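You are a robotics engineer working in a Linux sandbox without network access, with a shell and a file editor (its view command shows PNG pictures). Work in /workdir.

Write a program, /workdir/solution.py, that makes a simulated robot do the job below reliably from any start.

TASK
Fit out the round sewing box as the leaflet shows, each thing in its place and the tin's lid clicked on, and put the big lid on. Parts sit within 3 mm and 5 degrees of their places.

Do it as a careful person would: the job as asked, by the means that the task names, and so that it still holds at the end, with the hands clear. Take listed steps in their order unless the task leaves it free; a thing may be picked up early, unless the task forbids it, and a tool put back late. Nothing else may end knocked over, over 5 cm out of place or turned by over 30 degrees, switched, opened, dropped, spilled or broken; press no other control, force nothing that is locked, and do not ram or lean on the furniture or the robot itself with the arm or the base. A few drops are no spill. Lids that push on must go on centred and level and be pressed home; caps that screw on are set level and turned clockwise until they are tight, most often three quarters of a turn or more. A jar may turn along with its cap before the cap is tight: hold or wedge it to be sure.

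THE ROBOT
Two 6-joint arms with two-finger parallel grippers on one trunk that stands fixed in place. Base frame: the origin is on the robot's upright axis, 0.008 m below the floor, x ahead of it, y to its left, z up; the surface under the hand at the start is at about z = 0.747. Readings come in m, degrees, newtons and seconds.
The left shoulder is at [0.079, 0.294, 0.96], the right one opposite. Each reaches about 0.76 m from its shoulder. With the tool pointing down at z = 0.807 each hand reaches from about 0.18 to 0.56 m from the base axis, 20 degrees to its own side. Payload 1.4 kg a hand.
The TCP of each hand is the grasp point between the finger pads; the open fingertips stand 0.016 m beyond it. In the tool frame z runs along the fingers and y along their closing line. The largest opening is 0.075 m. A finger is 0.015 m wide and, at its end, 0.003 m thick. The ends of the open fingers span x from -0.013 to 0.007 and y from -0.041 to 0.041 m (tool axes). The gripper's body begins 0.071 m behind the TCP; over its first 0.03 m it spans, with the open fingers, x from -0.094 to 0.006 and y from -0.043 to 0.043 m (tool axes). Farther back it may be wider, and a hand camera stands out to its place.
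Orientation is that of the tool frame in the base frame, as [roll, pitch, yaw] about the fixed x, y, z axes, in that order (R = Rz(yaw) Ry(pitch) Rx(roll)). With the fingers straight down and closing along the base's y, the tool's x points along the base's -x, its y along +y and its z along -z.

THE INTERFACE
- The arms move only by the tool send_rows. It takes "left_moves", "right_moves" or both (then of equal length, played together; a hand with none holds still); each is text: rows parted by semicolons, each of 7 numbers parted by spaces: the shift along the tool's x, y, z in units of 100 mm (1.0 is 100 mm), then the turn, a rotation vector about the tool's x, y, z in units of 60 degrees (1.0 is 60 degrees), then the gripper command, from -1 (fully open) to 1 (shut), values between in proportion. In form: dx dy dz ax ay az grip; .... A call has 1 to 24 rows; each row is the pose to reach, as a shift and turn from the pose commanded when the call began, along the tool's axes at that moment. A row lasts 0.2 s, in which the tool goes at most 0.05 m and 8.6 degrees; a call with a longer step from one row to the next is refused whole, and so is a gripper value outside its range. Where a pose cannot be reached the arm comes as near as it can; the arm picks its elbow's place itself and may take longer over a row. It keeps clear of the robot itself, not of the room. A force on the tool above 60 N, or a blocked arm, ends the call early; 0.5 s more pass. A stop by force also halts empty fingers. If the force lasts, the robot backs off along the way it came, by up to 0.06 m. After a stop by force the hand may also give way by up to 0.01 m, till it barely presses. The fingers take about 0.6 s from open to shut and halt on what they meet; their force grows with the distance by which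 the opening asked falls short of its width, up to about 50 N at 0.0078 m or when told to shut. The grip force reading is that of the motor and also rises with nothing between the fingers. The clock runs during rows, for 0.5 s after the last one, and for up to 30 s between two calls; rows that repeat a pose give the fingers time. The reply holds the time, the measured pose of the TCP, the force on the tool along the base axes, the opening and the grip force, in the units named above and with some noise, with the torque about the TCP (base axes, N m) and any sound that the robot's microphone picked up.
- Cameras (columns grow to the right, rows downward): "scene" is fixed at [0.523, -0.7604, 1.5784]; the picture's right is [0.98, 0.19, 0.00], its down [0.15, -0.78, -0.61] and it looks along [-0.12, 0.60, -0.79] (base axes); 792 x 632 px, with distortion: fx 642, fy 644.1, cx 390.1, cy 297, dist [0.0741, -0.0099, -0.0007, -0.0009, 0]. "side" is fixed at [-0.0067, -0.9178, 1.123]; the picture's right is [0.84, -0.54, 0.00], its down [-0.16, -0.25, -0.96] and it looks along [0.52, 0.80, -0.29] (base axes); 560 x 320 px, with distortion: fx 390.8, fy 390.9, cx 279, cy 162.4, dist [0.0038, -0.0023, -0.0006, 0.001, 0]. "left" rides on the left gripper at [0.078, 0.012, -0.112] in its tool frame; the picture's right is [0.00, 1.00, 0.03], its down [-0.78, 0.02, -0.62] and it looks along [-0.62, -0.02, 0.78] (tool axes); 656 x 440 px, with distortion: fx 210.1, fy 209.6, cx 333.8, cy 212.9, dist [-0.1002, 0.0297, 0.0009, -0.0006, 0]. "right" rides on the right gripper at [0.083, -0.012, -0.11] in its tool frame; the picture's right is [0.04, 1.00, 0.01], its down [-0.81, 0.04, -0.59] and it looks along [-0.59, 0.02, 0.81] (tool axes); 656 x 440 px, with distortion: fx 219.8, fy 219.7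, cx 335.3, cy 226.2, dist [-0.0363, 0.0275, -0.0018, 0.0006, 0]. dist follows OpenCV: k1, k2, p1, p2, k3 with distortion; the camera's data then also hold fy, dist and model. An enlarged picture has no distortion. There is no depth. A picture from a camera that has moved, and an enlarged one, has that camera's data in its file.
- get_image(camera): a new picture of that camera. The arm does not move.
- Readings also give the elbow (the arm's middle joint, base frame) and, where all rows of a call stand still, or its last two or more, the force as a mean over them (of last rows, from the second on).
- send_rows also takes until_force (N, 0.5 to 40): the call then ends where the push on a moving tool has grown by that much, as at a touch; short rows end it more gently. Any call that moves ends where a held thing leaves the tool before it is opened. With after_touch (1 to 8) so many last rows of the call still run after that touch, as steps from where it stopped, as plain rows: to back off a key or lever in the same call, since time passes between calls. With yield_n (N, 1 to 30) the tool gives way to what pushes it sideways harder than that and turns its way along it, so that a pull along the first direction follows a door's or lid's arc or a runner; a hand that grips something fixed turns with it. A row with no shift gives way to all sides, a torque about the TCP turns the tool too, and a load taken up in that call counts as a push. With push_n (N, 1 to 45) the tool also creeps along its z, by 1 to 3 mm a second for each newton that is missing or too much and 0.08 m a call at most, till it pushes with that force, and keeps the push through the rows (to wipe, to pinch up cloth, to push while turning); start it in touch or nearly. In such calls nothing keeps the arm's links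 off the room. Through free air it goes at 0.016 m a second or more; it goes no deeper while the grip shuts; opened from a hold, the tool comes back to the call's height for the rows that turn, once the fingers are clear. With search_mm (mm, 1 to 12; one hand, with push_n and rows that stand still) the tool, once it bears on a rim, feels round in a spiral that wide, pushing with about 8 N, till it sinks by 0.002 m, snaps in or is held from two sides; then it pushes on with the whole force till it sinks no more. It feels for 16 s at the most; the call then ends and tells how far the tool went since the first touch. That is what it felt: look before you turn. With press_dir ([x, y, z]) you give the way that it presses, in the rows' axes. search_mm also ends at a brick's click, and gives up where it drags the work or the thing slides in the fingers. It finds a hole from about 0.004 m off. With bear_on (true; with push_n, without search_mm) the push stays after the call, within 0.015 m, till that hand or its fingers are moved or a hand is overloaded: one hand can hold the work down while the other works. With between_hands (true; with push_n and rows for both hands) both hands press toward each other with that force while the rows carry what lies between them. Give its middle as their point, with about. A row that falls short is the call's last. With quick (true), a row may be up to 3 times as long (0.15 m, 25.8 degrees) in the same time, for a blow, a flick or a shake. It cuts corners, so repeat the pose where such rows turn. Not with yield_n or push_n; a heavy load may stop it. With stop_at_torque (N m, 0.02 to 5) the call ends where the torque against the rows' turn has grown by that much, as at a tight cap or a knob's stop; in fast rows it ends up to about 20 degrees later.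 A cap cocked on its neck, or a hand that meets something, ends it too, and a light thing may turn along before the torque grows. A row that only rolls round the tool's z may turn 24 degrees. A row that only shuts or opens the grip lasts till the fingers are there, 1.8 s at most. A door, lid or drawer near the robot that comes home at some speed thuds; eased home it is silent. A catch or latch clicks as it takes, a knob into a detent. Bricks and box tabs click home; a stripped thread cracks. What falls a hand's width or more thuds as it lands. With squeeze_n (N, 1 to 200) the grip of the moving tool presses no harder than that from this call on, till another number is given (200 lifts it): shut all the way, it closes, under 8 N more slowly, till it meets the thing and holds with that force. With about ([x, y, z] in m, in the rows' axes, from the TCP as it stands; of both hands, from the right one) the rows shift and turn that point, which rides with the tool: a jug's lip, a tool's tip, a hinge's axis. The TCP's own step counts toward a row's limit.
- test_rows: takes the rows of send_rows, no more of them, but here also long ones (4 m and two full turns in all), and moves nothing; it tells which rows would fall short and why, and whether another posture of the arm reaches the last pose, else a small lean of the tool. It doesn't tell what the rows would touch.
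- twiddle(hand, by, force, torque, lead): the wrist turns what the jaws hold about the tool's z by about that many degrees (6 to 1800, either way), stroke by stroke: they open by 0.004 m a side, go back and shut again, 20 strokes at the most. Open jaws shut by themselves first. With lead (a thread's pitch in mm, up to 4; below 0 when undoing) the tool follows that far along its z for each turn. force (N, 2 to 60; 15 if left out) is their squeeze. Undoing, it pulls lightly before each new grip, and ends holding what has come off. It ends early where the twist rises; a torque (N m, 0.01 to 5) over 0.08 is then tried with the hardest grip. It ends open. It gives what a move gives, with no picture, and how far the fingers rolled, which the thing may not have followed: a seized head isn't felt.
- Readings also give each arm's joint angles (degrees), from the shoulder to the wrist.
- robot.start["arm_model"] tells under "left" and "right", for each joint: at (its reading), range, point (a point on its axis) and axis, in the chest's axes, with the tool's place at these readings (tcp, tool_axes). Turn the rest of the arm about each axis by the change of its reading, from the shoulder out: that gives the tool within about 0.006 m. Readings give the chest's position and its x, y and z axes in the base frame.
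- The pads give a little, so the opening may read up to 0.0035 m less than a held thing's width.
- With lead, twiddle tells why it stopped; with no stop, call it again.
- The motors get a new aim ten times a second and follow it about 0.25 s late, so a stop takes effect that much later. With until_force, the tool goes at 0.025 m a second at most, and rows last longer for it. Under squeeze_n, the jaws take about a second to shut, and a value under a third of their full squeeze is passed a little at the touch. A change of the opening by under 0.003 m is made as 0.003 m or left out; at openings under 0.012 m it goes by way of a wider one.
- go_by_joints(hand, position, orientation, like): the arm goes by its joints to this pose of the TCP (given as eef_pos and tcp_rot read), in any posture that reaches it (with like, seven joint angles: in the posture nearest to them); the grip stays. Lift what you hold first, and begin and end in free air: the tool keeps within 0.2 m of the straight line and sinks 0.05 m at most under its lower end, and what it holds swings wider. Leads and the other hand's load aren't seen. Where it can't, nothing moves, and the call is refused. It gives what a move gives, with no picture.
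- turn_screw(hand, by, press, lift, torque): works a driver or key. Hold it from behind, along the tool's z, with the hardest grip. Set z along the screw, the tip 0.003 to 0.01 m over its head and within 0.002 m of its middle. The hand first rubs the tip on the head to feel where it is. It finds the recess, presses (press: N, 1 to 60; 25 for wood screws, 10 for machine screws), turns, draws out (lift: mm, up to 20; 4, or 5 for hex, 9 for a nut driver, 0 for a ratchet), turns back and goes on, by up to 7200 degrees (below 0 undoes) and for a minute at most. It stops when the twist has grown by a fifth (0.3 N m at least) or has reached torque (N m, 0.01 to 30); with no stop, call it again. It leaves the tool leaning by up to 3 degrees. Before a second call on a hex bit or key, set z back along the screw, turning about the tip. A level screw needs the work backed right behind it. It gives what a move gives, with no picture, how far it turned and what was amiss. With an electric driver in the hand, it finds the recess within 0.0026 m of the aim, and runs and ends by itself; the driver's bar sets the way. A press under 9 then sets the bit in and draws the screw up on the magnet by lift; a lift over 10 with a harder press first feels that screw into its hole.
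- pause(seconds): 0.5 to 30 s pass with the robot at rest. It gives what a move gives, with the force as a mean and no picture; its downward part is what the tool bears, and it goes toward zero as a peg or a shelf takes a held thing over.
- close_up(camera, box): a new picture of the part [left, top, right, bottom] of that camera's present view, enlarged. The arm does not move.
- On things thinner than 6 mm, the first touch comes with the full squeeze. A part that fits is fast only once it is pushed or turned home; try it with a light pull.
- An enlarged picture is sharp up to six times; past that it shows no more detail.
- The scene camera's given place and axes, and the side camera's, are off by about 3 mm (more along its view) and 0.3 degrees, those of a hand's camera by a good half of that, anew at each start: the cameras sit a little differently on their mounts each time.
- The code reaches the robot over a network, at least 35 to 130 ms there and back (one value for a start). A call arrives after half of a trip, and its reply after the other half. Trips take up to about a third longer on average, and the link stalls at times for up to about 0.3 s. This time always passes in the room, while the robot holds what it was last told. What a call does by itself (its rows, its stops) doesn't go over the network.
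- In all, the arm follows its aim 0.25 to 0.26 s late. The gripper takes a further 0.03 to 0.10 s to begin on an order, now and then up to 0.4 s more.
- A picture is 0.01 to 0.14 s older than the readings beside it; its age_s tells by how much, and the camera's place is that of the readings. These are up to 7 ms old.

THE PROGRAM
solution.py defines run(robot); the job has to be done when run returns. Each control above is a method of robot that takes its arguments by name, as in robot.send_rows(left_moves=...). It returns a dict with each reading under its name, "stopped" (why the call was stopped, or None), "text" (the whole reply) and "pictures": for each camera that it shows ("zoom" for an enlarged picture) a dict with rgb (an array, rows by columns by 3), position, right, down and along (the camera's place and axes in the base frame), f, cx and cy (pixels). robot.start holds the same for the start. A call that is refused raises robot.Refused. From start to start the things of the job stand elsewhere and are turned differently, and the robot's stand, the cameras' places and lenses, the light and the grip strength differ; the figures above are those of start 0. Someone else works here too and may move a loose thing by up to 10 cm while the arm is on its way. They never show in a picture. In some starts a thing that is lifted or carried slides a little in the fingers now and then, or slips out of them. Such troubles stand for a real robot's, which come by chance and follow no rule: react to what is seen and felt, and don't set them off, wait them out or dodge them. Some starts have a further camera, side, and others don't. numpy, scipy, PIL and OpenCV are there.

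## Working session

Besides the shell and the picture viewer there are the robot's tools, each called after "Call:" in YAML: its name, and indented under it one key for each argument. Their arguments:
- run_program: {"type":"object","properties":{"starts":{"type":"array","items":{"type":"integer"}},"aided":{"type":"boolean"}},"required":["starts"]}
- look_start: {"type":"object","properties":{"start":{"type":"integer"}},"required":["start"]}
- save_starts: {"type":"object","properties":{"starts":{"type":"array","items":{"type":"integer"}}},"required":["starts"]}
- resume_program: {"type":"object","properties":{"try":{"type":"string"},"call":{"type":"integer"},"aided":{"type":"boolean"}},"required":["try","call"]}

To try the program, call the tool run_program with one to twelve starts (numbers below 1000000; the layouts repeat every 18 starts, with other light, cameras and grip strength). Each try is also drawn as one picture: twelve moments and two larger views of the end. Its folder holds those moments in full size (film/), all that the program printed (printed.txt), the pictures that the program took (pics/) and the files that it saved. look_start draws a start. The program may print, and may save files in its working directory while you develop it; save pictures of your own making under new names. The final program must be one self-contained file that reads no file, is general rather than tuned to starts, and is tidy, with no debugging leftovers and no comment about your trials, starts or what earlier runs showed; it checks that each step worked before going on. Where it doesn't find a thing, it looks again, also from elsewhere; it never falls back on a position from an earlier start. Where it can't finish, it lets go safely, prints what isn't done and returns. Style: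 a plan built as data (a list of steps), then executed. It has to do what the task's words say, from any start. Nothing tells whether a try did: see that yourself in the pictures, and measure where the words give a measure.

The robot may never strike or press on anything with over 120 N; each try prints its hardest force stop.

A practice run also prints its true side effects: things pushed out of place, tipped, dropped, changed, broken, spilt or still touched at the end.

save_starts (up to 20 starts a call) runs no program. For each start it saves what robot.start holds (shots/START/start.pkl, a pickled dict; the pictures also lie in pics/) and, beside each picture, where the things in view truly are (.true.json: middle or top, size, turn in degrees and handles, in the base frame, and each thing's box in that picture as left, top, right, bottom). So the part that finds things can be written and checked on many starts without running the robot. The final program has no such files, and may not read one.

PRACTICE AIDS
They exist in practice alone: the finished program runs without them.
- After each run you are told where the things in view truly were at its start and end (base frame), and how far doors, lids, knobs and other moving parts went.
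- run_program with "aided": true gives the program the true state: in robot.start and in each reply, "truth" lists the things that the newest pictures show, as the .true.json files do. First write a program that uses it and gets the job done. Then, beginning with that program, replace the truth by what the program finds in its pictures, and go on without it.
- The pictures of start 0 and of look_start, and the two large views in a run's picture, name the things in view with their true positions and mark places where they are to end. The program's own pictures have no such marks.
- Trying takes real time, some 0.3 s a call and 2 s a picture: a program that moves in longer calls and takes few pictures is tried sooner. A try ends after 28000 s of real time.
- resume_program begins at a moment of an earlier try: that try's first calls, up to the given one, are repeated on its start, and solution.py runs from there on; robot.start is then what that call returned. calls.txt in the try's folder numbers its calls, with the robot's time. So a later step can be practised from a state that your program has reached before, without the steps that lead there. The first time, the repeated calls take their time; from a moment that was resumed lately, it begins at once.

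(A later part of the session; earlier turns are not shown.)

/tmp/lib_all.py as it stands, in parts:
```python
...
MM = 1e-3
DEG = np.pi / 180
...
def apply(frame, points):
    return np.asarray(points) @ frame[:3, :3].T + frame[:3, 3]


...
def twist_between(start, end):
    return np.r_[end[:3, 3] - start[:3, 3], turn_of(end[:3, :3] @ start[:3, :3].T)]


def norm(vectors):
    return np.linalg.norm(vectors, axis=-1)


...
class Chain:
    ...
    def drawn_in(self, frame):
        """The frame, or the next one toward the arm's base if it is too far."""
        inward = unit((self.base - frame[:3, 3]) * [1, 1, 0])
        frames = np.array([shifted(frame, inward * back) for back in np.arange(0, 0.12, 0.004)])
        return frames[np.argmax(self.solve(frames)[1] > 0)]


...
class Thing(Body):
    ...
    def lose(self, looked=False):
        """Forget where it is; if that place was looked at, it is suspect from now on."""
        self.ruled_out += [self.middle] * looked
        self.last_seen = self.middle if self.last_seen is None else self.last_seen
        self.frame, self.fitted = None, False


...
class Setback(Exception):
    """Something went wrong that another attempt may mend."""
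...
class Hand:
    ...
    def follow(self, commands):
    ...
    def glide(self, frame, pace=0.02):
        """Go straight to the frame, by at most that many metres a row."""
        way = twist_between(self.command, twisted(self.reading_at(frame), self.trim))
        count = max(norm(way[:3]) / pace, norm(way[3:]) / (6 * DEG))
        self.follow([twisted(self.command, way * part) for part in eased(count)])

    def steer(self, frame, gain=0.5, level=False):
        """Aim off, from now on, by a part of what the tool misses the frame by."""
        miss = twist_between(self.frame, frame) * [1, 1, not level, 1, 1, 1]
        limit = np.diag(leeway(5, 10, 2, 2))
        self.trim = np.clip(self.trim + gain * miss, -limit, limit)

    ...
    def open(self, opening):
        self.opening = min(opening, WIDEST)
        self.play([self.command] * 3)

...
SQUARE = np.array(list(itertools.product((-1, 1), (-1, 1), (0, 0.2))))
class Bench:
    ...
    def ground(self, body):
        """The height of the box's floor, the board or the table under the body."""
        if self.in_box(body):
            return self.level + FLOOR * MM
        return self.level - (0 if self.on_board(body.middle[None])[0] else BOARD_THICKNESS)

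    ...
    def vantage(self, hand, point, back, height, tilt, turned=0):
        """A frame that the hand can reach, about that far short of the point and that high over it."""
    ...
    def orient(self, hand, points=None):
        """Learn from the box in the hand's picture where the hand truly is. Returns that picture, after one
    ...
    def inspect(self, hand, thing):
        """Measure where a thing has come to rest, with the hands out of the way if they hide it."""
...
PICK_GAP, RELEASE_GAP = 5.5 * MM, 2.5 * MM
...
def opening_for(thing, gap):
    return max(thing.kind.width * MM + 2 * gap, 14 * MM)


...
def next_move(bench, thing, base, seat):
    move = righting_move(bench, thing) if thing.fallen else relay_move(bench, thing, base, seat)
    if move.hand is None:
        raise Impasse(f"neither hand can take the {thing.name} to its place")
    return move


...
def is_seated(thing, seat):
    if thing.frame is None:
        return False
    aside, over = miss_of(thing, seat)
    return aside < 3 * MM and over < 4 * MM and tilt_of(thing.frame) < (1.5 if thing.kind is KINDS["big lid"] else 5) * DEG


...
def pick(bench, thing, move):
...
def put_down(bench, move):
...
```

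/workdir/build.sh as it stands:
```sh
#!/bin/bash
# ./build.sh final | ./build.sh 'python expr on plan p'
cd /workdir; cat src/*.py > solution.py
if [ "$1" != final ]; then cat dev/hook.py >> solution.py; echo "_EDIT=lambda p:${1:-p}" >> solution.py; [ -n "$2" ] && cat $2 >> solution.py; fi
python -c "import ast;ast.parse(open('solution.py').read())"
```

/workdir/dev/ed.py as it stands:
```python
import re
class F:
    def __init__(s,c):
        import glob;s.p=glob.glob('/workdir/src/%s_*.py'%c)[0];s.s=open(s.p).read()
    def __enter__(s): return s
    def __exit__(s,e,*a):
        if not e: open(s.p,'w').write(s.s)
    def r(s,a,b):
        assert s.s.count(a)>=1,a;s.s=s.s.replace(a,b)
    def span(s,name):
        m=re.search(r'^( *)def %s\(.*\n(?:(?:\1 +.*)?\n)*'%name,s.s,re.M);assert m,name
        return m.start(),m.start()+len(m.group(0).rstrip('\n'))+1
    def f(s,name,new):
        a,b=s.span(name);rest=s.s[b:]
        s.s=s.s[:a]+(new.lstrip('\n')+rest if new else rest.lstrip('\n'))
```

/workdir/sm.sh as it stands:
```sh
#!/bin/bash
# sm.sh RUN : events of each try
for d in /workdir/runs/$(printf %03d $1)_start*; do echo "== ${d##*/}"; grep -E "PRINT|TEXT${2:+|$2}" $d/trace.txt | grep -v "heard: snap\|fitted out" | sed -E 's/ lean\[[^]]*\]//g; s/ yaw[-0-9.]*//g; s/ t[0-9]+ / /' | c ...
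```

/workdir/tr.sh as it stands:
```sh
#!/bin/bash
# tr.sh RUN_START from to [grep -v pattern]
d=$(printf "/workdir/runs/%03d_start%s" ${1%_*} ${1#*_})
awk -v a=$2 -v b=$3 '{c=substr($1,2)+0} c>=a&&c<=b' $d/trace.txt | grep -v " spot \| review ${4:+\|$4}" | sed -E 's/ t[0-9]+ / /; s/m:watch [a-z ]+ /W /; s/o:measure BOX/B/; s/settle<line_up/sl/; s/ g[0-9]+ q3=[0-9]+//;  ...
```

```bash
cd /workdir && rm -rf runs/*/pics && ./py - <<'E'
from ed import F
with F('f') as e:
    e.r('''        for _ in range(4):
            self.glide(frame)
            if norm((apply(self.frame, points) - apply(frame, points)) * [1, 1, 0.4]).max() < within:
                return
            self.steer(frame)
''','''        for _ in range(4):
            self.glide(frame)
            miss = norm((apply(self.frame, points) - apply(frame, points)) * [1, 1, 0.4]).max()
            if miss < within:
                return
            self.steer(frame)
        if miss > within + 4 * MM:
            raise Setback(f"the {self.side} hand doesn't come to its aim")
''')
    e.r('''        self.follow([self.chain.drawn_in(command) for command in commands])
''','''        self.follow([self.chain.drawn_in(command) for command in commands])
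        lag = twist_between(self.command, self.reading)
        if norm(lag[:3]) > 8 * MM or norm(lag[3:]) > 3 * DEG:
            goal, self.command = self.command, self.reading
            self.follow([goal])
''')
with F('g') as e:
    e.r('''        for place, tilt in [(place, tilt) for place in lost for tilt in (-25, 10)] + [(place, -10) for place in places]:
''','''        for place, back, tilt in [(place, -0.07, 0) for place in lost] + [(place, 0.02, 22) for place in (*lost, *places)]:
''')
    e.r('''self.vantage(hand, place, 0.0, 0.14, tilt))
            yield self.orient(hand)[0]
''','''self.vantage(hand, place, back, 0.14, tilt))
            yield self.orient(hand, place + 0.1 * SQUARE)[0][:1]
''')
with F('i') as e:
    e.r('''        hand.open(opening_for(thing, PICK_GAP))
        raise''','''        hand.open(opening_for(thing, PICK_GAP))
        thing.lose(looked=True)
        raise''')
    e.r('''def seat_thing(bench, thing, base, seat):
    """Make one move toward the seat; whether the thing sits there now."""
    if not is_seated(thing, base.frame @ seat):
        move = next_move(bench, thing, base, seat)
        pick(bench, thing, move)
        put_down(bench, move)
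''','''def move_toward(bench, thing, base, seat):
    move = next_move(bench, thing, base, seat)
    pick(bench, thing, move)
    put_down(bench, move)


def seat_thing(bench, thing, base, seat):
    """Make one move toward the seat; whether the thing sits there now."""
    if not is_seated(thing, base.frame @ seat):
        move_toward(bench, thing, base, seat)
''')
    e.r('''    thing.clicked = hand.clicks > clicks
    bench.inspect(hand, thing)
    return thing.clicked and is_seated(thing, base.frame @ seat)
''','''    bench.inspect(hand, thing)
    if is_seated(thing, base.frame @ seat):
        thing.clicked = hand.clicks > clicks or thing.frame[2, 3] < bench.ground(thing) + seat[2, 3] + 0.4 * MM
        if not thing.clicked:
            move_toward(bench, thing, base, seat)
    return thing.clicked and is_seated(thing, base.frame @ seat)
''')
E
./py rp.py 0 12_6 12_11 14_0 14_1 14_10 14_12 14_15 14_17 2>&1 | tail -30 | cut -c1-200; cat dev/rp.py
```

```text
12_6 the 0.79(0.78)
12_11 the 0.72(0.75) the 0.68(0.71)
14_0 pin 0.73(0.75) the 0.75(0.83) the 0.73(0.79)
14_1 the 0.74(0.77) the 0.72(0.76)
14_10 the 0.75(0.81) the 0.73(0.77)
14_12 crr 0.72(0.85) the 0.79(0.78) the 0.74(0.73)
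14_15 
14_17 the 0.73(0.78) the 0.73(0.78)
from show import *
import time
def setup(n):
    d=rd(n);S=pickle.load(open('/workdir/shots/%d/start.pkl'%(int(n.split('_')[1])%18),'rb'))
    class R: start=S
    b=Bench(R());vs={}
    for i,f in enumerate(fits(d)):
        if not f['who'].startswith('spot'): break
        k=f['views'][0][0]['id']
        if k not in vs:
            oth=f['others'];f['others']=[o for o in oth if o[0]!='CAMERA_BOOM'];F=get(d,i);vs[k]=F['views'][0]
            if i==0: b.box=[o for o in F['others'] if o.shape is BOX][0];arms=[o for o,q in zip(F['others'],f['others']) if not isinstance(q[0],str)]
    b.board=Body(STANDS,b.box.frame);vs=list(vs.values())[:4];b.scene.model.frame=vs[0].frame
    b.hands[0].bodies=lambda:arms;b.hands[1].bodies=lambda:[]
    return b,vs
rec=[];_b=belief
def bel(v,t,f,o): x=_b(v,t,f,o);rec.append((x,f));return x
m.belief=bel
if __name__=='__main__':
  for n in sys.argv[2:]:
    b,vs=setup(n);out=[]
    for th in b.things:
        rec.clear();b.spot(vs,th,True);x,f=max(rec,key=lambda r:r[0]);out.append('%s %.2f(%.2f)'%(th.name[:2]+th.name[-1],x,f.score) if x<.8 else '')
    print(n,' '.join(o for o in out if o),flush=True)
    if sys.argv[1]=='1':
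        b.first_look=vs,b.screens()
        for name in('orange reel','green reel','thimble','pincushion','tin','tin lid','cream divider'):
            th=new_thing(name);th.last_seen=b.box.middle;rec.clear();t=time.time();b.spot(vs[2:],th,False)
            print('   ',name,'%.0fs'%(time.time()-t),th.frame is not None and (apply(inverse(b.box.frame),th.frame[:3,3])/MM).round(),*['%.2f(%.2f/%d) %s t%.0f'%(x,f.score,f.seen,(apply(inverse(b.box.frame),f.frame[:3,3])/MM).round().astype(int),tilt_of(f.frame)/DEG) for x,f in sorted(rec,key=lambda r:-r[0])[:1]],flush=True)
```

```bash
cd /workdir && ./build.sh && tail -2 solution.py && rm -rf runs/00[1-8]_*/jpg*.pkl runs/01[013]_*/jpg*.pkl; du -sh runs; df -h /workdir | tail -1
```

```text
    for i in range(0,len(ids),60): pickle.dump({j:_PICS[j] for j in ids[i:i+60]},open('jpg%02d.pkl'%(i//60),'wb'))
_EDIT=lambda p:p
1.3G	runs
/dev/vda        252G  3.0G   79G   4% /
```

Call:
run_program:
  starts: [108,109,110,111,112,113,115,116,117]
  aided: true

```text
start 108: the program ran to its end; ended at 720 s after 727 calls; force stops 0; side effects: none; picture: runs/015_start108/film.png
truly, at the start (base frame, m): cream divider middle [0.386, 0.34, 0.777], turned -176.0 degrees; teal divider middle [0.405, 0.282, 0.778], turned -160.0 degrees; red cotton reel middle [0.291, 0.186, 0.777], turned -157.0 degrees; orange cotton reel middle [0.331, 0.077, 0.777], turned 163.0 degrees; yellow cotton reel middle [0.443, 0.233, 0.777], turned 156.0 degrees; purple cotton reel middle [0.27, 0.036, 0.777], turned -100.0 degrees; blue cotton reel middle [0.347, 0.198, 0.777], turned 4.0 degrees; green cotton reel middle [0.467, 0.067, 0.777], turned -111.0 degrees; thimble middle [0.302, 0.112, 0.77], turned 111.0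 degrees; thimble middle [0.397, 0.112, 0.77], turned -28.0 degrees; pincushion middle [0.503, 0.227, 0.777], turned -107.0 degrees; button tin middle [0.481, 0.163, 0.773], turned 133.0 degrees; sewing box lid middle [0.351, -0.378, 0.779], turned 50.0 degrees; button tin lid middle [0.544, 0.058, 0.765], turned 1.0 degrees; round sewing box middle [0.391, -0.072, 0.785], turned -86.0 degrees; sewing project board middle [0.416, -0.07, 0.759], turned -86.0 degrees
truly, at the end (base frame, m): cream divider middle [0.39, -0.072, 0.783], turned 94.0 degrees; teal divider middle [0.39, -0.073, 0.783], turned -176.0 degrees; red cotton reel middle [0.408, -0.004, 0.783], turned -158.0 degrees; orange cotton reel middle [0.438, -0.019, 0.783], turned 166.0 degrees; yellow cotton reel middle [0.456, -0.047, 0.783], turned 100.0 degrees; purple cotton reel middle [0.46, -0.09, 0.783], turned -76.0 degrees; blue cotton reel middle [0.444, -0.119, 0.783], turned -23.0 degrees; green cotton reel middle [0.417, -0.138, 0.783], turned -146.0 degrees; thimble middle [0.313, -0.059, 0.776], turned 54.0 degrees; thimble middle [0.368, 0.002, 0.776], turned -54.0 degrees; pincushion middle [0.351, -0.037, 0.783], turned -144.0 degrees; button tin middle [0.352, -0.118, 0.779], turned 106.0 degrees; sewing box lid middle [0.391, -0.072, 0.819], turned 93.0 degrees; button tin lid middle [0.352, -0.118, 0.791], turned -25.0 degrees
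red reel onto its peg: the red reel slipped out of the fingers
The box is fitted out and closed.
calls 727 pics 364 sim 720 real 1191 cpu 89

start 109: the program ran to its end; ended at 762 s after 759 calls; force stops 0; side effects: none; picture: runs/015_start109/film.png
truly, at the start (base frame, m): cream divider middle [0.482, 0.169, 0.777], turned -2.0 degrees; teal divider middle [0.484, 0.214, 0.777], turned -2.0 degrees; red cotton reel middle [0.415, 0.049, 0.777], turned -69.0 degrees; orange cotton reel middle [0.357, 0.107, 0.777], turned -58.0 degrees; yellow cotton reel middle [0.464, 0.101, 0.777], turned 125.0 degrees; green cotton reel middle [0.409, 0.116, 0.777], turned 153.0 degrees; blue cotton reel middle [0.367, -0.028, 0.777], turned -110.0 degrees; purple cotton reel middle [0.597, -0.154, 0.777], turned -132.0 degrees; thimble middle [0.465, -0.012, 0.77], turned -16.0 degrees; thimble middle [0.341, 0.02, 0.77], turned -29.0 degrees; pincushion middle [0.532, 0.119, 0.777], turned -77.0 degrees; button tin middle [0.534, -0.016, 0.773], turned 44.0 degrees; sewing box lid middle [0.338, -0.466, 0.779], turned 169.0 degrees; button tin lid middle [0.586, -0.051, 0.764], turned 56.0 degrees; round sewing box middle [0.444, -0.175, 0.785], turned -92.0 degrees; sewing project board middle [0.469, -0.176, 0.759], turned -92.0 degrees
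truly, at the end (base frame, m): cream divider middle [0.445, -0.175, 0.783], turned -92.0 degrees; teal divider middle [0.445, -0.175, 0.783], turned -2.0 degrees; red cotton reel middle [0.469, -0.108, 0.783], turned -111.0 degrees; orange cotton reel middle [0.497, -0.127, 0.783], turned -120.0 degrees; yellow cotton reel middle [0.513, -0.155, 0.783], turned 162.0 degrees; green cotton reel middle [0.511, -0.199, 0.783], turned -179.0 degrees; blue cotton reel middle [0.493, -0.226, 0.783], turned -112.0 degrees; purple cotton reel middle [0.465, -0.243, 0.783], turned -175.0 degrees; thimble middle [0.368, -0.154, 0.776], turned -87.0 degrees; thimble middle [0.429, -0.096, 0.776], turned -53.0 degrees; pincushion middle [0.409, -0.136, 0.783], turned -80.0 degrees; button tin middle [0.401, -0.216, 0.779], turned -29.0 degrees; sewing box lid middle [0.444, -0.176, 0.819], turned -143.0 degrees; button tin lid middle [0.401, -0.216, 0.79], turned 46.0 degrees
orange reel onto its peg: the orange reel isn't where it was
The box is fitted out and closed.
calls 759 pics 389 sim 762 real 1292 cpu 95

start 110: the program ran to its end; ended at 659 s after 664 calls; force stops 0; side effects: none; picture: runs/015_start110/film.png
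truly, at the start (base frame, m): cream divider middle [0.443, 0.279, 0.767], turned -162.0 degrees; teal divider middle [0.452, 0.328, 0.767], turned -174.0 degrees; red cotton reel middle [0.482, 0.222, 0.767], turned -124.0 degrees; orange cotton reel middle [0.492, 0.113, 0.767], turned -86.0 degrees; yellow cotton reel middle [0.362, 0.052, 0.767], turned 148.0 degrees; purple cotton reel middle [0.365, 0.207, 0.767], turned 1.0 degrees; blue cotton reel middle [0.403, 0.188, 0.767], turned -90.0 degrees; green cotton reel middle [0.343, 0.118, 0.767], turned 21.0 degrees; thimble middle [0.442, 0.09, 0.76], turned -171.0 degrees; thimble middle [0.598, -0.073, 0.76], turned -84.0 degrees; pincushion middle [0.569, 0.249, 0.767], turned 7.0 degrees; button tin middle [0.58, 0.127, 0.763], turned 177.0 degrees; sewing box lid middle [0.544, -0.341, 0.769], turned -84.0 degrees; button tin lid middle [0.612, 0.046, 0.755], turned 168.0 degrees; round sewing box middle [0.466, -0.063, 0.775], turned -84.0 degrees; sewing project board middle [0.49, -0.06, 0.749], turned -84.0 degrees
truly, at the end (base frame, m): cream divider middle [0.465, -0.063, 0.773], turned 95.0 degrees; teal divider middle [0.465, -0.063, 0.773], turned -175.0 degrees; red cotton reel middle [0.481, 0.007, 0.773], turned -108.0 degrees; orange cotton reel middle [0.511, -0.008, 0.773], turned -101.0 degrees; yellow cotton reel middle [0.531, -0.035, 0.773], turned 120.0 degrees; purple cotton reel middle [0.535, -0.078, 0.773], turned 16.0 degrees; blue cotton reel middle [0.521, -0.107, 0.773], turned -115.0 degrees; green cotton reel middle [0.493, -0.128, 0.773], turned -34.0 degrees; thimble middle [0.387, -0.05, 0.766], turned 13.0 degrees; pincushion middle [0.423, -0.029, 0.773],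 turned -28.0 degrees; button tin middle [0.428, -0.11, 0.769], turned 133.0 degrees; sewing box lid middle [0.465, -0.063, 0.809], turned -50.0 degrees; button tin lid middle [0.428, -0.11, 0.781], turned 163.0 degrees
The box is fitted out and closed.
calls 664 pics 340 sim 659 real 1129 cpu 100

start 111: the program ran to its end; ended at 730 s after 732 calls; force stops 0; side effects: none; picture: runs/015_start111/film.png
truly, at the start (base frame, m): cream divider middle [0.565, 0.197, 0.773], turned 174.0 degrees; teal divider middle [0.561, 0.171, 0.773], turned 174.0 degrees; red cotton reel middle [0.493, 0.075, 0.773], turned -131.0 degrees; orange cotton reel middle [0.55, 0.118, 0.773], turned -93.0 degrees; yellow cotton reel middle [0.453, -0.024, 0.773], turned -94.0 degrees; purple cotton reel middle [0.494, 0.129, 0.773], turned 159.0 degrees; blue cotton reel middle [0.416, 0.118, 0.773], turned 95.0 degrees; green cotton reel middle [0.553, 0.022, 0.773], turned -83.0 degrees; thimble middle [0.413, 0.04, 0.766], turned 150.0 degrees; thimble middle [0.505, -0.03, 0.766], turned -48.0 degrees; pincushion middle [0.605, 0.111, 0.773], turned -42.0 degrees; button tin middle [0.661, 0.054, 0.769], turned -178.0 degrees; sewing box lid middle [0.412, -0.446, 0.775], turned 82.0 degrees; button tin lid middle [0.655, -0.052, 0.76], turned -20.0 degrees; round sewing box middle [0.5, -0.169, 0.781], turned -96.0 degrees; sewing project board middle [0.525, -0.172, 0.755], turned -96.0 degrees
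truly, at the end (base frame, m): cream divider middle [0.501, -0.169, 0.779], turned -96.0 degrees; teal divider middle [0.501, -0.169, 0.779], turned 174.0 degrees; red cotton reel middle [0.53, -0.104, 0.779], turned -177.0 degrees; orange cotton reel middle [0.556, -0.124, 0.779], turned -180.0 degrees; yellow cotton reel middle [0.57, -0.154, 0.779], turned -30.0 degrees; purple cotton reel middle [0.566, -0.197, 0.779], turned -178.0 degrees; blue cotton reel middle [0.545, -0.224, 0.779], turned 77.0 degrees; green cotton reel middle [0.516, -0.238, 0.779], turned -120.0 degrees; thimble middle [0.491, -0.091, 0.772], turned 124.0 degrees; thimble middle [0.426, -0.141, 0.772], turned -125.0 degrees; pincushion middle [0.467, -0.128, 0.779], turned -78.0 degrees; button tin middle [0.454, -0.208, 0.775], turned 126.0 degrees; sewing box lid middle [0.5, -0.169, 0.815], turned 115.0 degrees; button tin lid middle [0.454, -0.208, 0.786], turned -55.0 degrees
The box is fitted out and closed.
calls 732 pics 380 sim 730 real 1218 cpu 99

start 112: the program ran to its end; ended at 688 s after 700 calls; force stops 0; side effects: none; picture: runs/015_start112/film.png
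truly, at the start (base frame, m): cream divider middle [0.442, 0.24, 0.77], turned 5.0 degrees; teal divider middle [0.438, 0.284, 0.771], turned 5.0 degrees; red cotton reel middle [0.444, 0.189, 0.77], turned 130.0 degrees; orange cotton reel middle [0.467, 0.03, 0.77], turned 62.0 degrees; yellow cotton reel middle [0.332, 0.153, 0.77], turned -94.0 degrees; green cotton reel middle [0.383, 0.143, 0.77], turned -174.0 degrees; blue cotton reel middle [0.474, 0.126, 0.77], turned 79.0 degrees; purple cotton reel middle [0.402, 0.038, 0.77], turned -35.0 degrees; thimble middle [0.493, 0.054, 0.763], turned 44.0 degrees; thimble middle [0.593, -0.186, 0.763], turned -133.0 degrees; pincushion middle [0.524, 0.192, 0.77], turned -180.0 degrees; button tin middle [0.525, 0.103, 0.766], turned 88.0 degrees; sewing box lid middle [0.415, -0.386, 0.772], turned 140.0 degrees; button tin lid middle [0.571, 0.023, 0.758], turned -47.0 degrees; round sewing box middle [0.449, -0.106, 0.778], turned -85.0 degrees; sewing project board middle [0.474, -0.104, 0.752], turned -85.0 degrees
truly, at the end (base frame, m): cream divider middle [0.45, -0.106, 0.776], turned -85.0 degrees; teal divider middle [0.45, -0.107, 0.776], turned 5.0 degrees; red cotton reel middle [0.465, -0.037, 0.776], turned 155.0 degrees; orange cotton reel middle [0.495, -0.052, 0.776], turned 118.0 degrees; yellow cotton reel middle [0.514, -0.078, 0.776], turned -59.0 degrees; green cotton reel middle [0.519, -0.122, 0.776], turned -137.0 degrees; blue cotton reel middle [0.505, -0.151, 0.776], turned 65.0 degrees; purple cotton reel middle [0.477, -0.171, 0.776], turned -48.0 degrees; thimble middle [0.425, -0.032, 0.769], turned -108.0 degrees; pincushion middle [0.408, -0.073, 0.776], turned 145.0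 degrees; button tin middle [0.411, -0.154, 0.772], turned 44.0 degrees; sewing box lid middle [0.449, -0.106, 0.812], turned 176.0 degrees; button tin lid middle [0.411, -0.154, 0.784], turned -70.0 degrees
The box is fitted out and closed.
calls 700 pics 358 sim 688 real 1181 cpu 87

start 113: the program ran to its end; ended at 687 s after 658 calls; force stops 0; side effects: none; picture: runs/015_start113/film.png
truly, at the start (base frame, m): cream divider middle [0.415, 0.237, 0.775], turned 174.0 degrees; teal divider middle [0.41, 0.193, 0.775], turned 174.0 degrees; red cotton reel middle [0.336, 0.132, 0.775], turned -53.0 degrees; orange cotton reel middle [0.358, 0.055, 0.775], turned -132.0 degrees; yellow cotton reel middle [0.316, 0.005, 0.775], turned 40.0 degrees; purple cotton reel middle [0.388, 0.013, 0.775], turned 19.0 degrees; blue cotton reel middle [0.4, 0.153, 0.775], turned 126.0 degrees; green cotton reel middle [0.291, 0.145, 0.775], turned 55.0 degrees; thimble middle [0.293, 0.09, 0.768], turned 146.0 degrees; thimble middle [0.408, 0.046, 0.768], turned 84.0 degrees; pincushion middle [0.477, 0.123, 0.775], turned 35.0 degrees; button tin middle [0.482, 0.049, 0.771], turned -44.0 degrees; sewing box lid middle [0.241, -0.421, 0.777], turned 152.0 degrees; button tin lid middle [0.497, -0.074, 0.762], turned -164.0 degrees; round sewing box middle [0.35, -0.148, 0.783], turned -96.0 degrees; sewing project board middle [0.375, -0.151, 0.757], turned -96.0 degrees
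truly, at the end (base frame, m): cream divider middle [0.35, -0.148, 0.781], turned 84.0 degrees; teal divider middle [0.35, -0.149, 0.781], turned 174.0 degrees; red cotton reel middle [0.379, -0.084, 0.781], turned -29.0 degrees; orange cotton reel middle [0.406, -0.104, 0.781], turned -126.0 degrees; yellow cotton reel middle [0.42, -0.134, 0.781], turned 64.0 degrees; purple cotton reel middle [0.415, -0.178, 0.781], turned 52.0 degrees; blue cotton reel middle [0.396, -0.204, 0.781], turned 99.0 degrees; green cotton reel middle [0.365, -0.218, 0.781], turned -10.0 degrees; thimble middle [0.34, -0.07, 0.774], turned 99.0 degrees; thimble middle [0.276, -0.123, 0.774], turned 8.0 degrees; pincushion middle [0.316, -0.106, 0.781], turned 0.0 degrees; button tin middle [0.304, -0.187, 0.777], turned -80.0 degrees; sewing box lid middle [0.35, -0.149, 0.817], turned -154.0 degrees; button tin lid middle [0.304, -0.187, 0.788], turned -169.0 degrees
The box is fitted out and closed.
calls 658 pics 333 sim 686 real 1215 cpu 83

start 115: the program ran to its end; ended at 708 s after 671 calls; force stops 0; side effects: none; picture: runs/015_start115/film.png
truly, at the start (base frame, m): cream divider middle [0.505, 0.348, 0.761], turned 2.0 degrees; teal divider middle [0.504, 0.393, 0.761], turned 2.0 degrees; red cotton reel middle [0.527, 0.278, 0.761], turned -114.0 degrees; orange cotton reel middle [0.429, 0.287, 0.761], turned -46.0 degrees; yellow cotton reel middle [0.474, 0.317, 0.761], turned -15.0 degrees; green cotton reel middle [0.647, 0.046, 0.761], turned 104.0 degrees; blue cotton reel middle [0.51, 0.148, 0.761], turned 15.0 degrees; purple cotton reel middle [0.421, 0.205, 0.761], turned -46.0 degrees; thimble middle [0.558, 0.187,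 0.754], turned -144.0 degrees; thimble middle [0.366, 0.234, 0.754], turned -154.0 degrees; pincushion middle [0.587, 0.298, 0.761], turned -39.0 degrees; button tin middle [0.592, 0.224, 0.757], turned -134.0 degrees; sewing box lid middle [0.521, -0.259, 0.763], turned 23.0 degrees; button tin lid middle [0.627, 0.109, 0.748], turned 156.0 degrees; round sewing box middle [0.49, 0.002, 0.769], turned -88.0 degrees; sewing project board middle [0.515, 0.003, 0.743], turned -88.0 degrees
truly, at the end (base frame, m): cream divider middle [0.49, 0.002, 0.767], turned -88.0 degrees; teal divider middle [0.49, 0.002, 0.767], turned 2.0 degrees; red cotton reel middle [0.511, 0.07, 0.767], turned -112.0 degrees; orange cotton reel middle [0.539, 0.053, 0.767], turned -73.0 degrees; yellow cotton reel middle [0.558, 0.026, 0.767], turned -83.0 degrees; green cotton reel middle [0.559, -0.018, 0.767], turned 65.0 degrees; blue cotton reel middle [0.542, -0.047, 0.767], turned 37.0 degrees; purple cotton reel middle [0.515, -0.065, 0.767], turned -105.0 degrees; thimble middle [0.413, 0.018, 0.76], turned 117.0 degrees; thimble middle [0.47, 0.077, 0.76], turned 177.0 degrees; pincushion middle [0.451, 0.039, 0.767], turned -87.0 degrees; button tin middle [0.449, -0.043, 0.763], turned -173.0 degrees; sewing box lid middle [0.491, 0.001, 0.803], turned 44.0 degrees; button tin lid middle [0.449, -0.043, 0.774], turned 171.0 degrees
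The box is fitted out and closed.
calls 671 pics 341 sim 708 real 1153 cpu 82

start 116: the program ran to its end; ended at 831 s after 799 calls; force stops 0; side effects: none; picture: runs/015_start116/film.png
truly, at the start (base frame, m): cream divider middle [0.533, 0.128, 0.763], turned 174.0 degrees; teal divider middle [0.538, 0.173, 0.763], turned 174.0 degrees; red cotton reel middle [0.499, 0.011, 0.763], turned 179.0 degrees; orange cotton reel middle [0.499, 0.068, 0.763], turned 142.0 degrees; yellow cotton reel middle [0.56, 0.063, 0.763], turned 75.0 degrees; purple cotton reel middle [0.592, -0.021, 0.763], turned -62.0 degrees; blue cotton reel middle [0.411, -0.012, 0.763], turned -155.0 degrees; green cotton reel middle [0.409, 0.095, 0.763], turned 157.0 degrees; thimble middle [0.614, -0.203, 0.756], turned 111.0 degrees; thimble middle [0.444, -0.052, 0.756], turned 103.0 degrees; pincushion middle [0.61, 0.049, 0.763], turned -156.0 degrees; button tin middle [0.654, -0.042, 0.759], turned 0.0 degrees; sewing box lid middle [0.381, -0.466, 0.765], turned -25.0 degrees; button tin lid middle [0.631, -0.144, 0.75], turned -172.0 degrees; round sewing box middle [0.471, -0.212, 0.771], turned -96.0 degrees; sewing project board middle [0.496, -0.215, 0.745], turned -96.0 degrees
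truly, at the end (base frame, m): cream divider middle [0.472, -0.211, 0.769], turned -96.0 degrees; teal divider middle [0.473, -0.212, 0.769], turned 174.0 degrees; red cotton reel middle [0.502, -0.147, 0.769], turned 133.0 degrees; orange cotton reel middle [0.528, -0.167, 0.769], turned 79.0 degrees; yellow cotton reel middle [0.541, -0.198, 0.769], turned -21.0 degrees; purple cotton reel middle [0.537, -0.242, 0.769], turned 30.0 degrees; blue cotton reel middle [0.516, -0.267, 0.769], turned -161.0 degrees; green cotton reel middle [0.486, -0.282, 0.769], turned 100.0 degrees; thimble middle [0.462, -0.132, 0.762], turned 124.0 degrees; thimble middle [0.398, -0.184, 0.762], turned 66.0 degrees; pincushion middle [0.439, -0.17, 0.769], turned 178.0 degrees; button tin middle [0.425, -0.249, 0.765], turned -3.0 degrees; sewing box lid middle [0.472, -0.211, 0.805], turned 18.0 degrees; button tin lid middle [0.425, -0.249, 0.776], turned -168.0 degrees
purple reel onto its peg: the purple reel isn't where it was
The box is fitted out and closed.
calls 799 pics 411 sim 831 real 1387 cpu 105

start 117: the program ran to its end; ended at 679 s after 727 calls; force stops 0; side effects: none; picture: runs/015_start117/film.png
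truly, at the start (base frame, m): cream divider middle [0.539, 0.384, 0.773], turned 179.0 degrees; teal divider middle [0.539, 0.339, 0.773], turned 179.0 degrees; red cotton reel middle [0.513, 0.224, 0.773], turned 130.0 degrees; orange cotton reel middle [0.402, 0.259, 0.773], turned 156.0 degrees; yellow cotton reel middle [0.563, 0.228, 0.773], turned -157.0 degrees; purple cotton reel middle [0.536, 0.291, 0.773], turned -160.0 degrees; blue cotton reel middle [0.412, 0.158, 0.773], turned -2.0 degrees; green cotton reel middle [0.473, 0.3, 0.773], turned 115.0 degrees; thimble middle [0.412, 0.213, 0.766], turned -80.0 degrees; thimble middle [0.485, 0.141, 0.766], turned -155.0 degrees; pincushion middle [0.6, 0.278, 0.773], turned 108.0 degrees; button tin middle [0.626, 0.19, 0.769], turned -149.0 degrees; sewing box lid middle [0.459, -0.292, 0.775], turned -78.0 degrees; button tin lid middle [0.634, 0.1, 0.76], turned 121.0 degrees; round sewing box middle [0.509, -0.005, 0.781], turned -91.0 degrees; sewing project board middle [0.534, -0.006, 0.755], turned -91.0 degrees
truly, at the end (base frame, m): cream divider middle [0.51, -0.004, 0.779], turned 90.0 degrees; teal divider middle [0.51, -0.004, 0.779], turned 180.0 degrees; red cotton reel middle [0.532, 0.064, 0.779], turned 143.0 degrees; orange cotton reel middle [0.56, 0.046, 0.779], turned 136.0 degrees; yellow cotton reel middle [0.578, 0.017, 0.779], turned 150.0 degrees; purple cotton reel middle [0.578, -0.026, 0.779], turned 120.0 degrees; blue cotton reel middle [0.56, -0.055, 0.779], turned -22.0 degrees; green cotton reel middle [0.532, -0.072, 0.779], turned 114.0 degrees; thimble middle [0.493, 0.073, 0.772], turned -40.0 degrees; thimble middle [0.433, 0.014, 0.772], turned 125.0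 degrees; pincushion middle [0.472, 0.034, 0.779], turned 68.0 degrees; button tin middle [0.468, -0.047, 0.775], turned 150.0 degrees; sewing box lid middle [0.51, -0.004, 0.815], turned -48.0 degrees; button tin lid middle [0.468, -0.047, 0.786], turned 131.0 degrees
The box is fitted out and closed.
calls 727 pics 366 sim 679 real 1158 cpu 87
```

```bash
cd /workdir && ls runs/015_start110 | tr '\n' ' '; ./sm.sh 15; grep -h "inspect thimble" runs/015_start11[02]/trace.txt | cut -c1-170; rm -rf runs/*/pics
```

```text
calls.txt film film.png fits.pkl jpg00.pkl jpg01.pkl jpg02.pkl jpg03.pkl jpg04.pkl jpg05.pkl pics printed.txt solution.py trace.txt == 015_start108
c187 TEXT ['stopped in row 7 (left hand): the held thing left the tool; the commanded pose is now the measured one'] {}
c188 PRINT red reel onto its peg: the red reel slipped out of the fingers
== 015_start109
c258 PRINT orange reel onto its peg: the orange reel isn't where it was
== 015_start110
== 015_start111
== 015_start112
== 015_start113
== 015_start115
== 015_start116
c360 PRINT purple reel onto its peg: the purple reel isn't where it was
== 015_start117
c425 t416 F453 m:inspect thimble 0.81/111 [-17.8 77.1 5.4] lean[0.3 0.0] yaw10.0 d[0.8 0.5 -0.6] TRUE[-17 77 6] tilt 0
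c425 t416 F454 m:inspect thimble 0.81/111 [-17.8 77.1 5.4] lean[0.4 0.1] yaw10.0 d[0.8 0.5 -0.6] TRUE[-17 77 6] tilt 0
c425 t416 F455 m:inspect thimble 0.81/111 [-17.8 77.1 5.4] lean[0.4 0.0] yaw10.0 d[0.8 0.5 -0.6] TRUE[-17 77 6] tilt 0
c463 t474 F481 m:inspect thimble 0.84/109 [-76.4 20.3 5.3] lean[-0.2 -0.1] yaw90.0 d[0.2 0.1 -0.7] TRUE[-76 20 6] tilt 0
c464 t455 F483 m:inspect thimble 0.70/102 [-17.6 76.8 5.4] lean[0.2 -0.1] yaw20.0 d[0.7 0.5 -0.6] TRUE[-17 77 6] tilt 0
c464 t455 F484 m:inspect thimble 0.63/120 [-19.0 76.2 7.2] lean[-0.5 -0.3] yaw20.0 d[-0.5 -0.2 1.2] TRUE[-17 77 6] tilt 0
c464 t455 F485 m:inspect thimble 0.70/102 [-17.7 76.8 5.4] lean[0.2 -0.1] yaw20.0 d[0.7 0.5 -0.6] TRUE[-17 77 6] tilt 0
c464 t455 F486 m:inspect thimble 0.63/120 [-19.0 76.1 7.3] lean[-0.6 -0.3] yaw20.0 d[-0.6 -0.2 1.3] TRUE[-17 77 6] tilt 0
c464 t455 F487 m:inspect thimble 0.45/65 [-18.8 73.9 2.4] lean[-0.3 -1.8] yaw20.0 d[-0.2 -2.4 -3.6] TRUE[-17 77 6] tilt 0
c514 t509 F520 m:inspect thimble 0.75/168 [-76.7 18.3 5.8] lean[-0.1 -0.1] yaw-80.0 d[-0.3 -1.1 -0.2] TRUE[-77 17 6] tilt 0
c514 t509 F521 m:inspect thimble 0.75/168 [-76.7 18.3 5.8] lean[-0.1 -0.1] yaw-80.0 d[-0.3 -1.1 -0.2] TRUE[-77 17 6] tilt 0
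c514 t509 F522 m:inspect thimble 0.75/168 [-76.7 18.3 5.8] lean[-0.1 -0.1] yaw-80.0 d[-0.3 -1.1 -0.2] TRUE[-77 17 6] tilt 0
```

View /workdir/runs/015_start110/film.png

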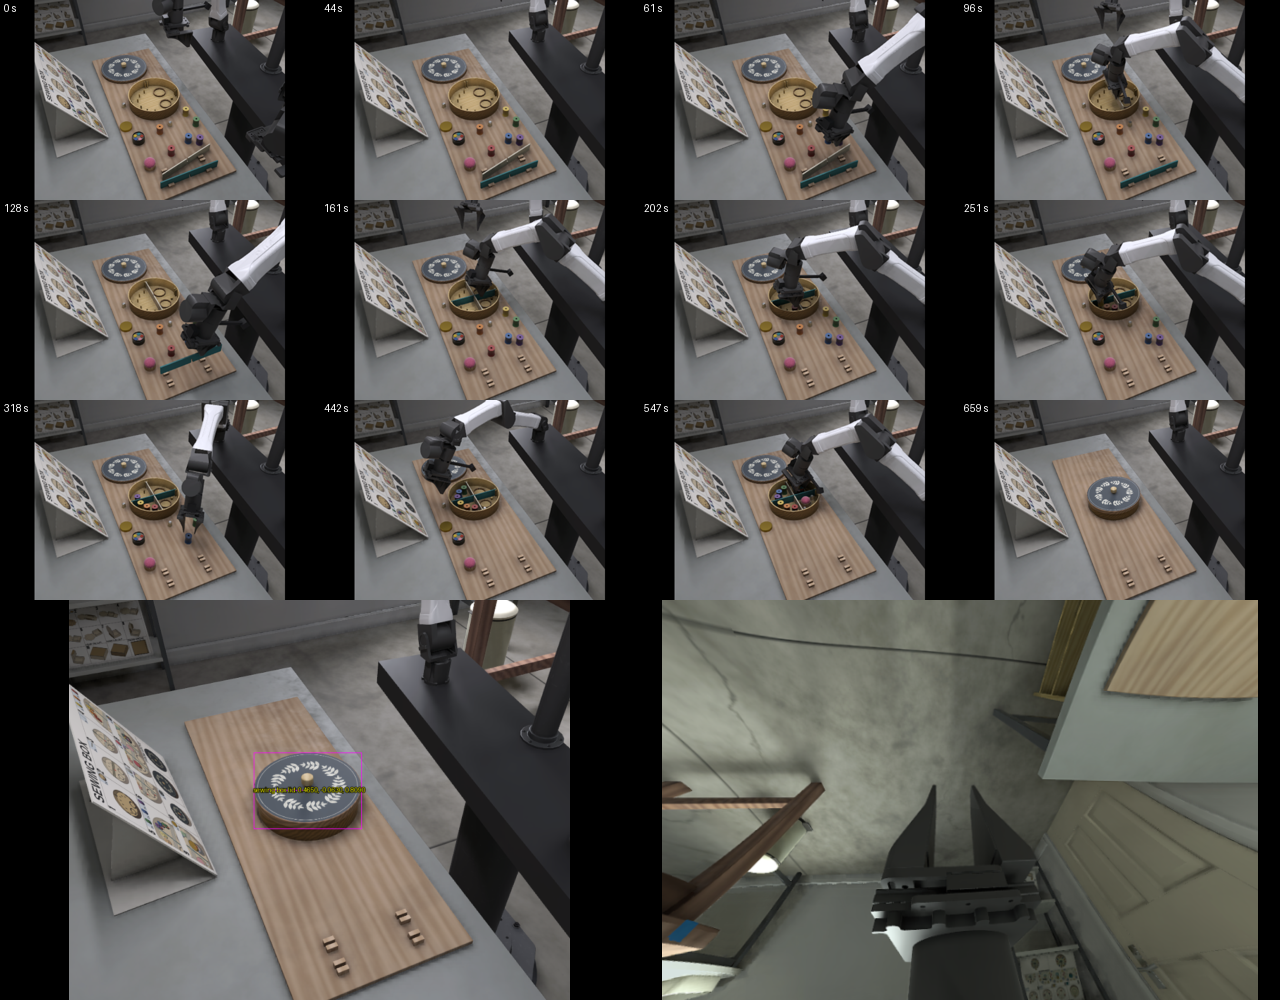

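```bash
cd /workdir && W=150 ./tr.sh 15_110 408 426 "BOX" | awk '!(/inspect/ && s++)' ; W=150 ./tr.sh 15_112 447 464 "BOX" | awk '{k=$1 $3} k!=p{print} {p=k}'
```

```text
c408 r sl [-0.8 -0.9 0.3] F [1 -0 -0] w16.3 [-20.0 75.9 24.3] [0.0 -0.1] yaw9.6 
c409 r sl [-0.3 -0.2 0.1] F [-3 -3 1] w16.3 [-18.9 76.9 23.9] [-0.1 -0.2] yaw9.7 
c412 F446 W 0.81/86 [-19.1 75.8 24.0] [-0.2 -0.3] yaw9.7 d[-0.2 -0.1 0.4] TRUE[-18 76 24] 0
c412 F447 W 0.81/86 [-19.1 75.8 24.1] [-0.2 -0.4] yaw9.7 d[-0.2 -0.1 0.4] TRUE[-18 76 24] 0
c413 r lo [0.7 0.1 0.8] F [-4 -2 1] w16.3 [-18.0 77.1 18.6] [0.0 0.0] yaw10.0 
c414 r lo [-0.2 -0.4 1.0] F [-1 -2 1] w16.3 [-19.4 76.5 13.7] [0.3 0.2] yaw10.0 
c415 r lo [-0.5 -0.1 2.0] F [0 0 2] w16.3 [-19.6 76.9 9.8] [0.2 0.2] yaw10.0 
c416 r lo [0.1 -0.2 3.1] F [-0 1 7] w16.3 [-18.7 76.7 5.9] [-0.2 0.0] yaw10.1 
c419 F450 W 0.83/73 [-18.7 76.7 5.9] [-0.1 -0.1] yaw10.1 d[-0.1 0.1 0.1] TRUE[-17 77 6] 0
c420 r open<let_go [0.3 -0.1 3.7] F [1 0 1] w21.1 tip [-17.2 77.5 19.8] 
c421 r let_go<put_down [0.4 -1.1 -2.1] F [-0 -0 -3] w21.1 tip [-16.8 76.5 47.6] 
c422 r let_go<put_down [0.2 -0.3 -3.6] F [0 0 -3] w21.1 tip [-16.4 76.3 81.5] 
c425 F453 m:inspect thimble 0.81/111 [-17.8 77.1 5.4] [0.3 0.0] yaw10.0 d[0.8 0.5 -0.6] TRUE[-17 77 6] 0
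c425 PLAN thimble right cost 8.3 27 from [131.5 -22.4 -0.1] [0.0 0.0] yaw-5.3 to [-76.7 19.1 6.0] lean[0.0 0.0] yaw90.0 13
c426 r travel<pick [0.8 1.2 1.7] F [-7 -3 -1] w27.2 tip [137.2 -21.6 87.0] 
c447 F470 W 0.69/87 [-20.2 77.6 77.3] [0.0 0.2] yaw20.0 d[0.3 0.1 -0.2] TRUE[-20 77 78] 1
c448 r sl [-0.3 -0.1 1.0] F [-1 0 2] w16.6 [-19.3 76.7 25.0] [-0.2 -0.2] yaw19.8 
c451 F475 W 0.74/90 [-19.7 77.3 25.1] [-0.4 -0.1] yaw19.9 d[0.0 0.3 0.4] TRUE[-19 77 26] 0
c452 r lo [-0.0 0.3 1.0] F [-0 1 1] w16.6 [-19.1 76.9 18.9] [-0.1 0.1] yaw19.8 
c453 r lo [-0.1 0.3 1.3] F [0 0 1] w16.6 [-19.2 76.8 14.2] [-0.1 0.1] yaw19.8 
c454 r lo [0.0 0.2 0.7] F [-1 -0 2] w16.6 [-19.0 76.5 8.6] [-0.0 0.3] yaw20.0 
c455 r lo [1.0 0.3 2.8] F [-2 -1 8] w16.6 [-18.1 76.6 5.7] [-0.1 0.2] yaw19.9 
c458 F479 W 0.75/79 [-18.4 76.3 5.9] [0.1 0.3] yaw20.0 d[-0.6 -0.4 -0.1] TRUE[-17 77 6] 0
c459 r open<let_go [0.8 -0.3 0.7] F [-2 -1 2] w21.4 tip [-16.6 76.1 17.1] 
c460 r let_go<put_down [1.3 -0.3 -2.0] F [-0 1 -1] w21.4 tip [-15.6 75.6 45.0] 
c461 r let_go<put_down [1.2 -0.5 -1.8] F [0 -0 -2] w21.4 tip [-14.8 74.9 83.4] 
c464 F483 m:inspect thimble 0.70/102 [-17.6 76.8 5.4] [0.2 -0.1] yaw20.0 d[0.7 0.5 -0.6] TRUE[-17 77 6] 0
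c464 PLAN thimble left cost 1.7 27 from [59.2 154.8 -1.8] [0.0 0.0] yaw-5.5 to [-76.7 19.1 6.0] lean[0.0 0.0] yaw-80.0 13
```

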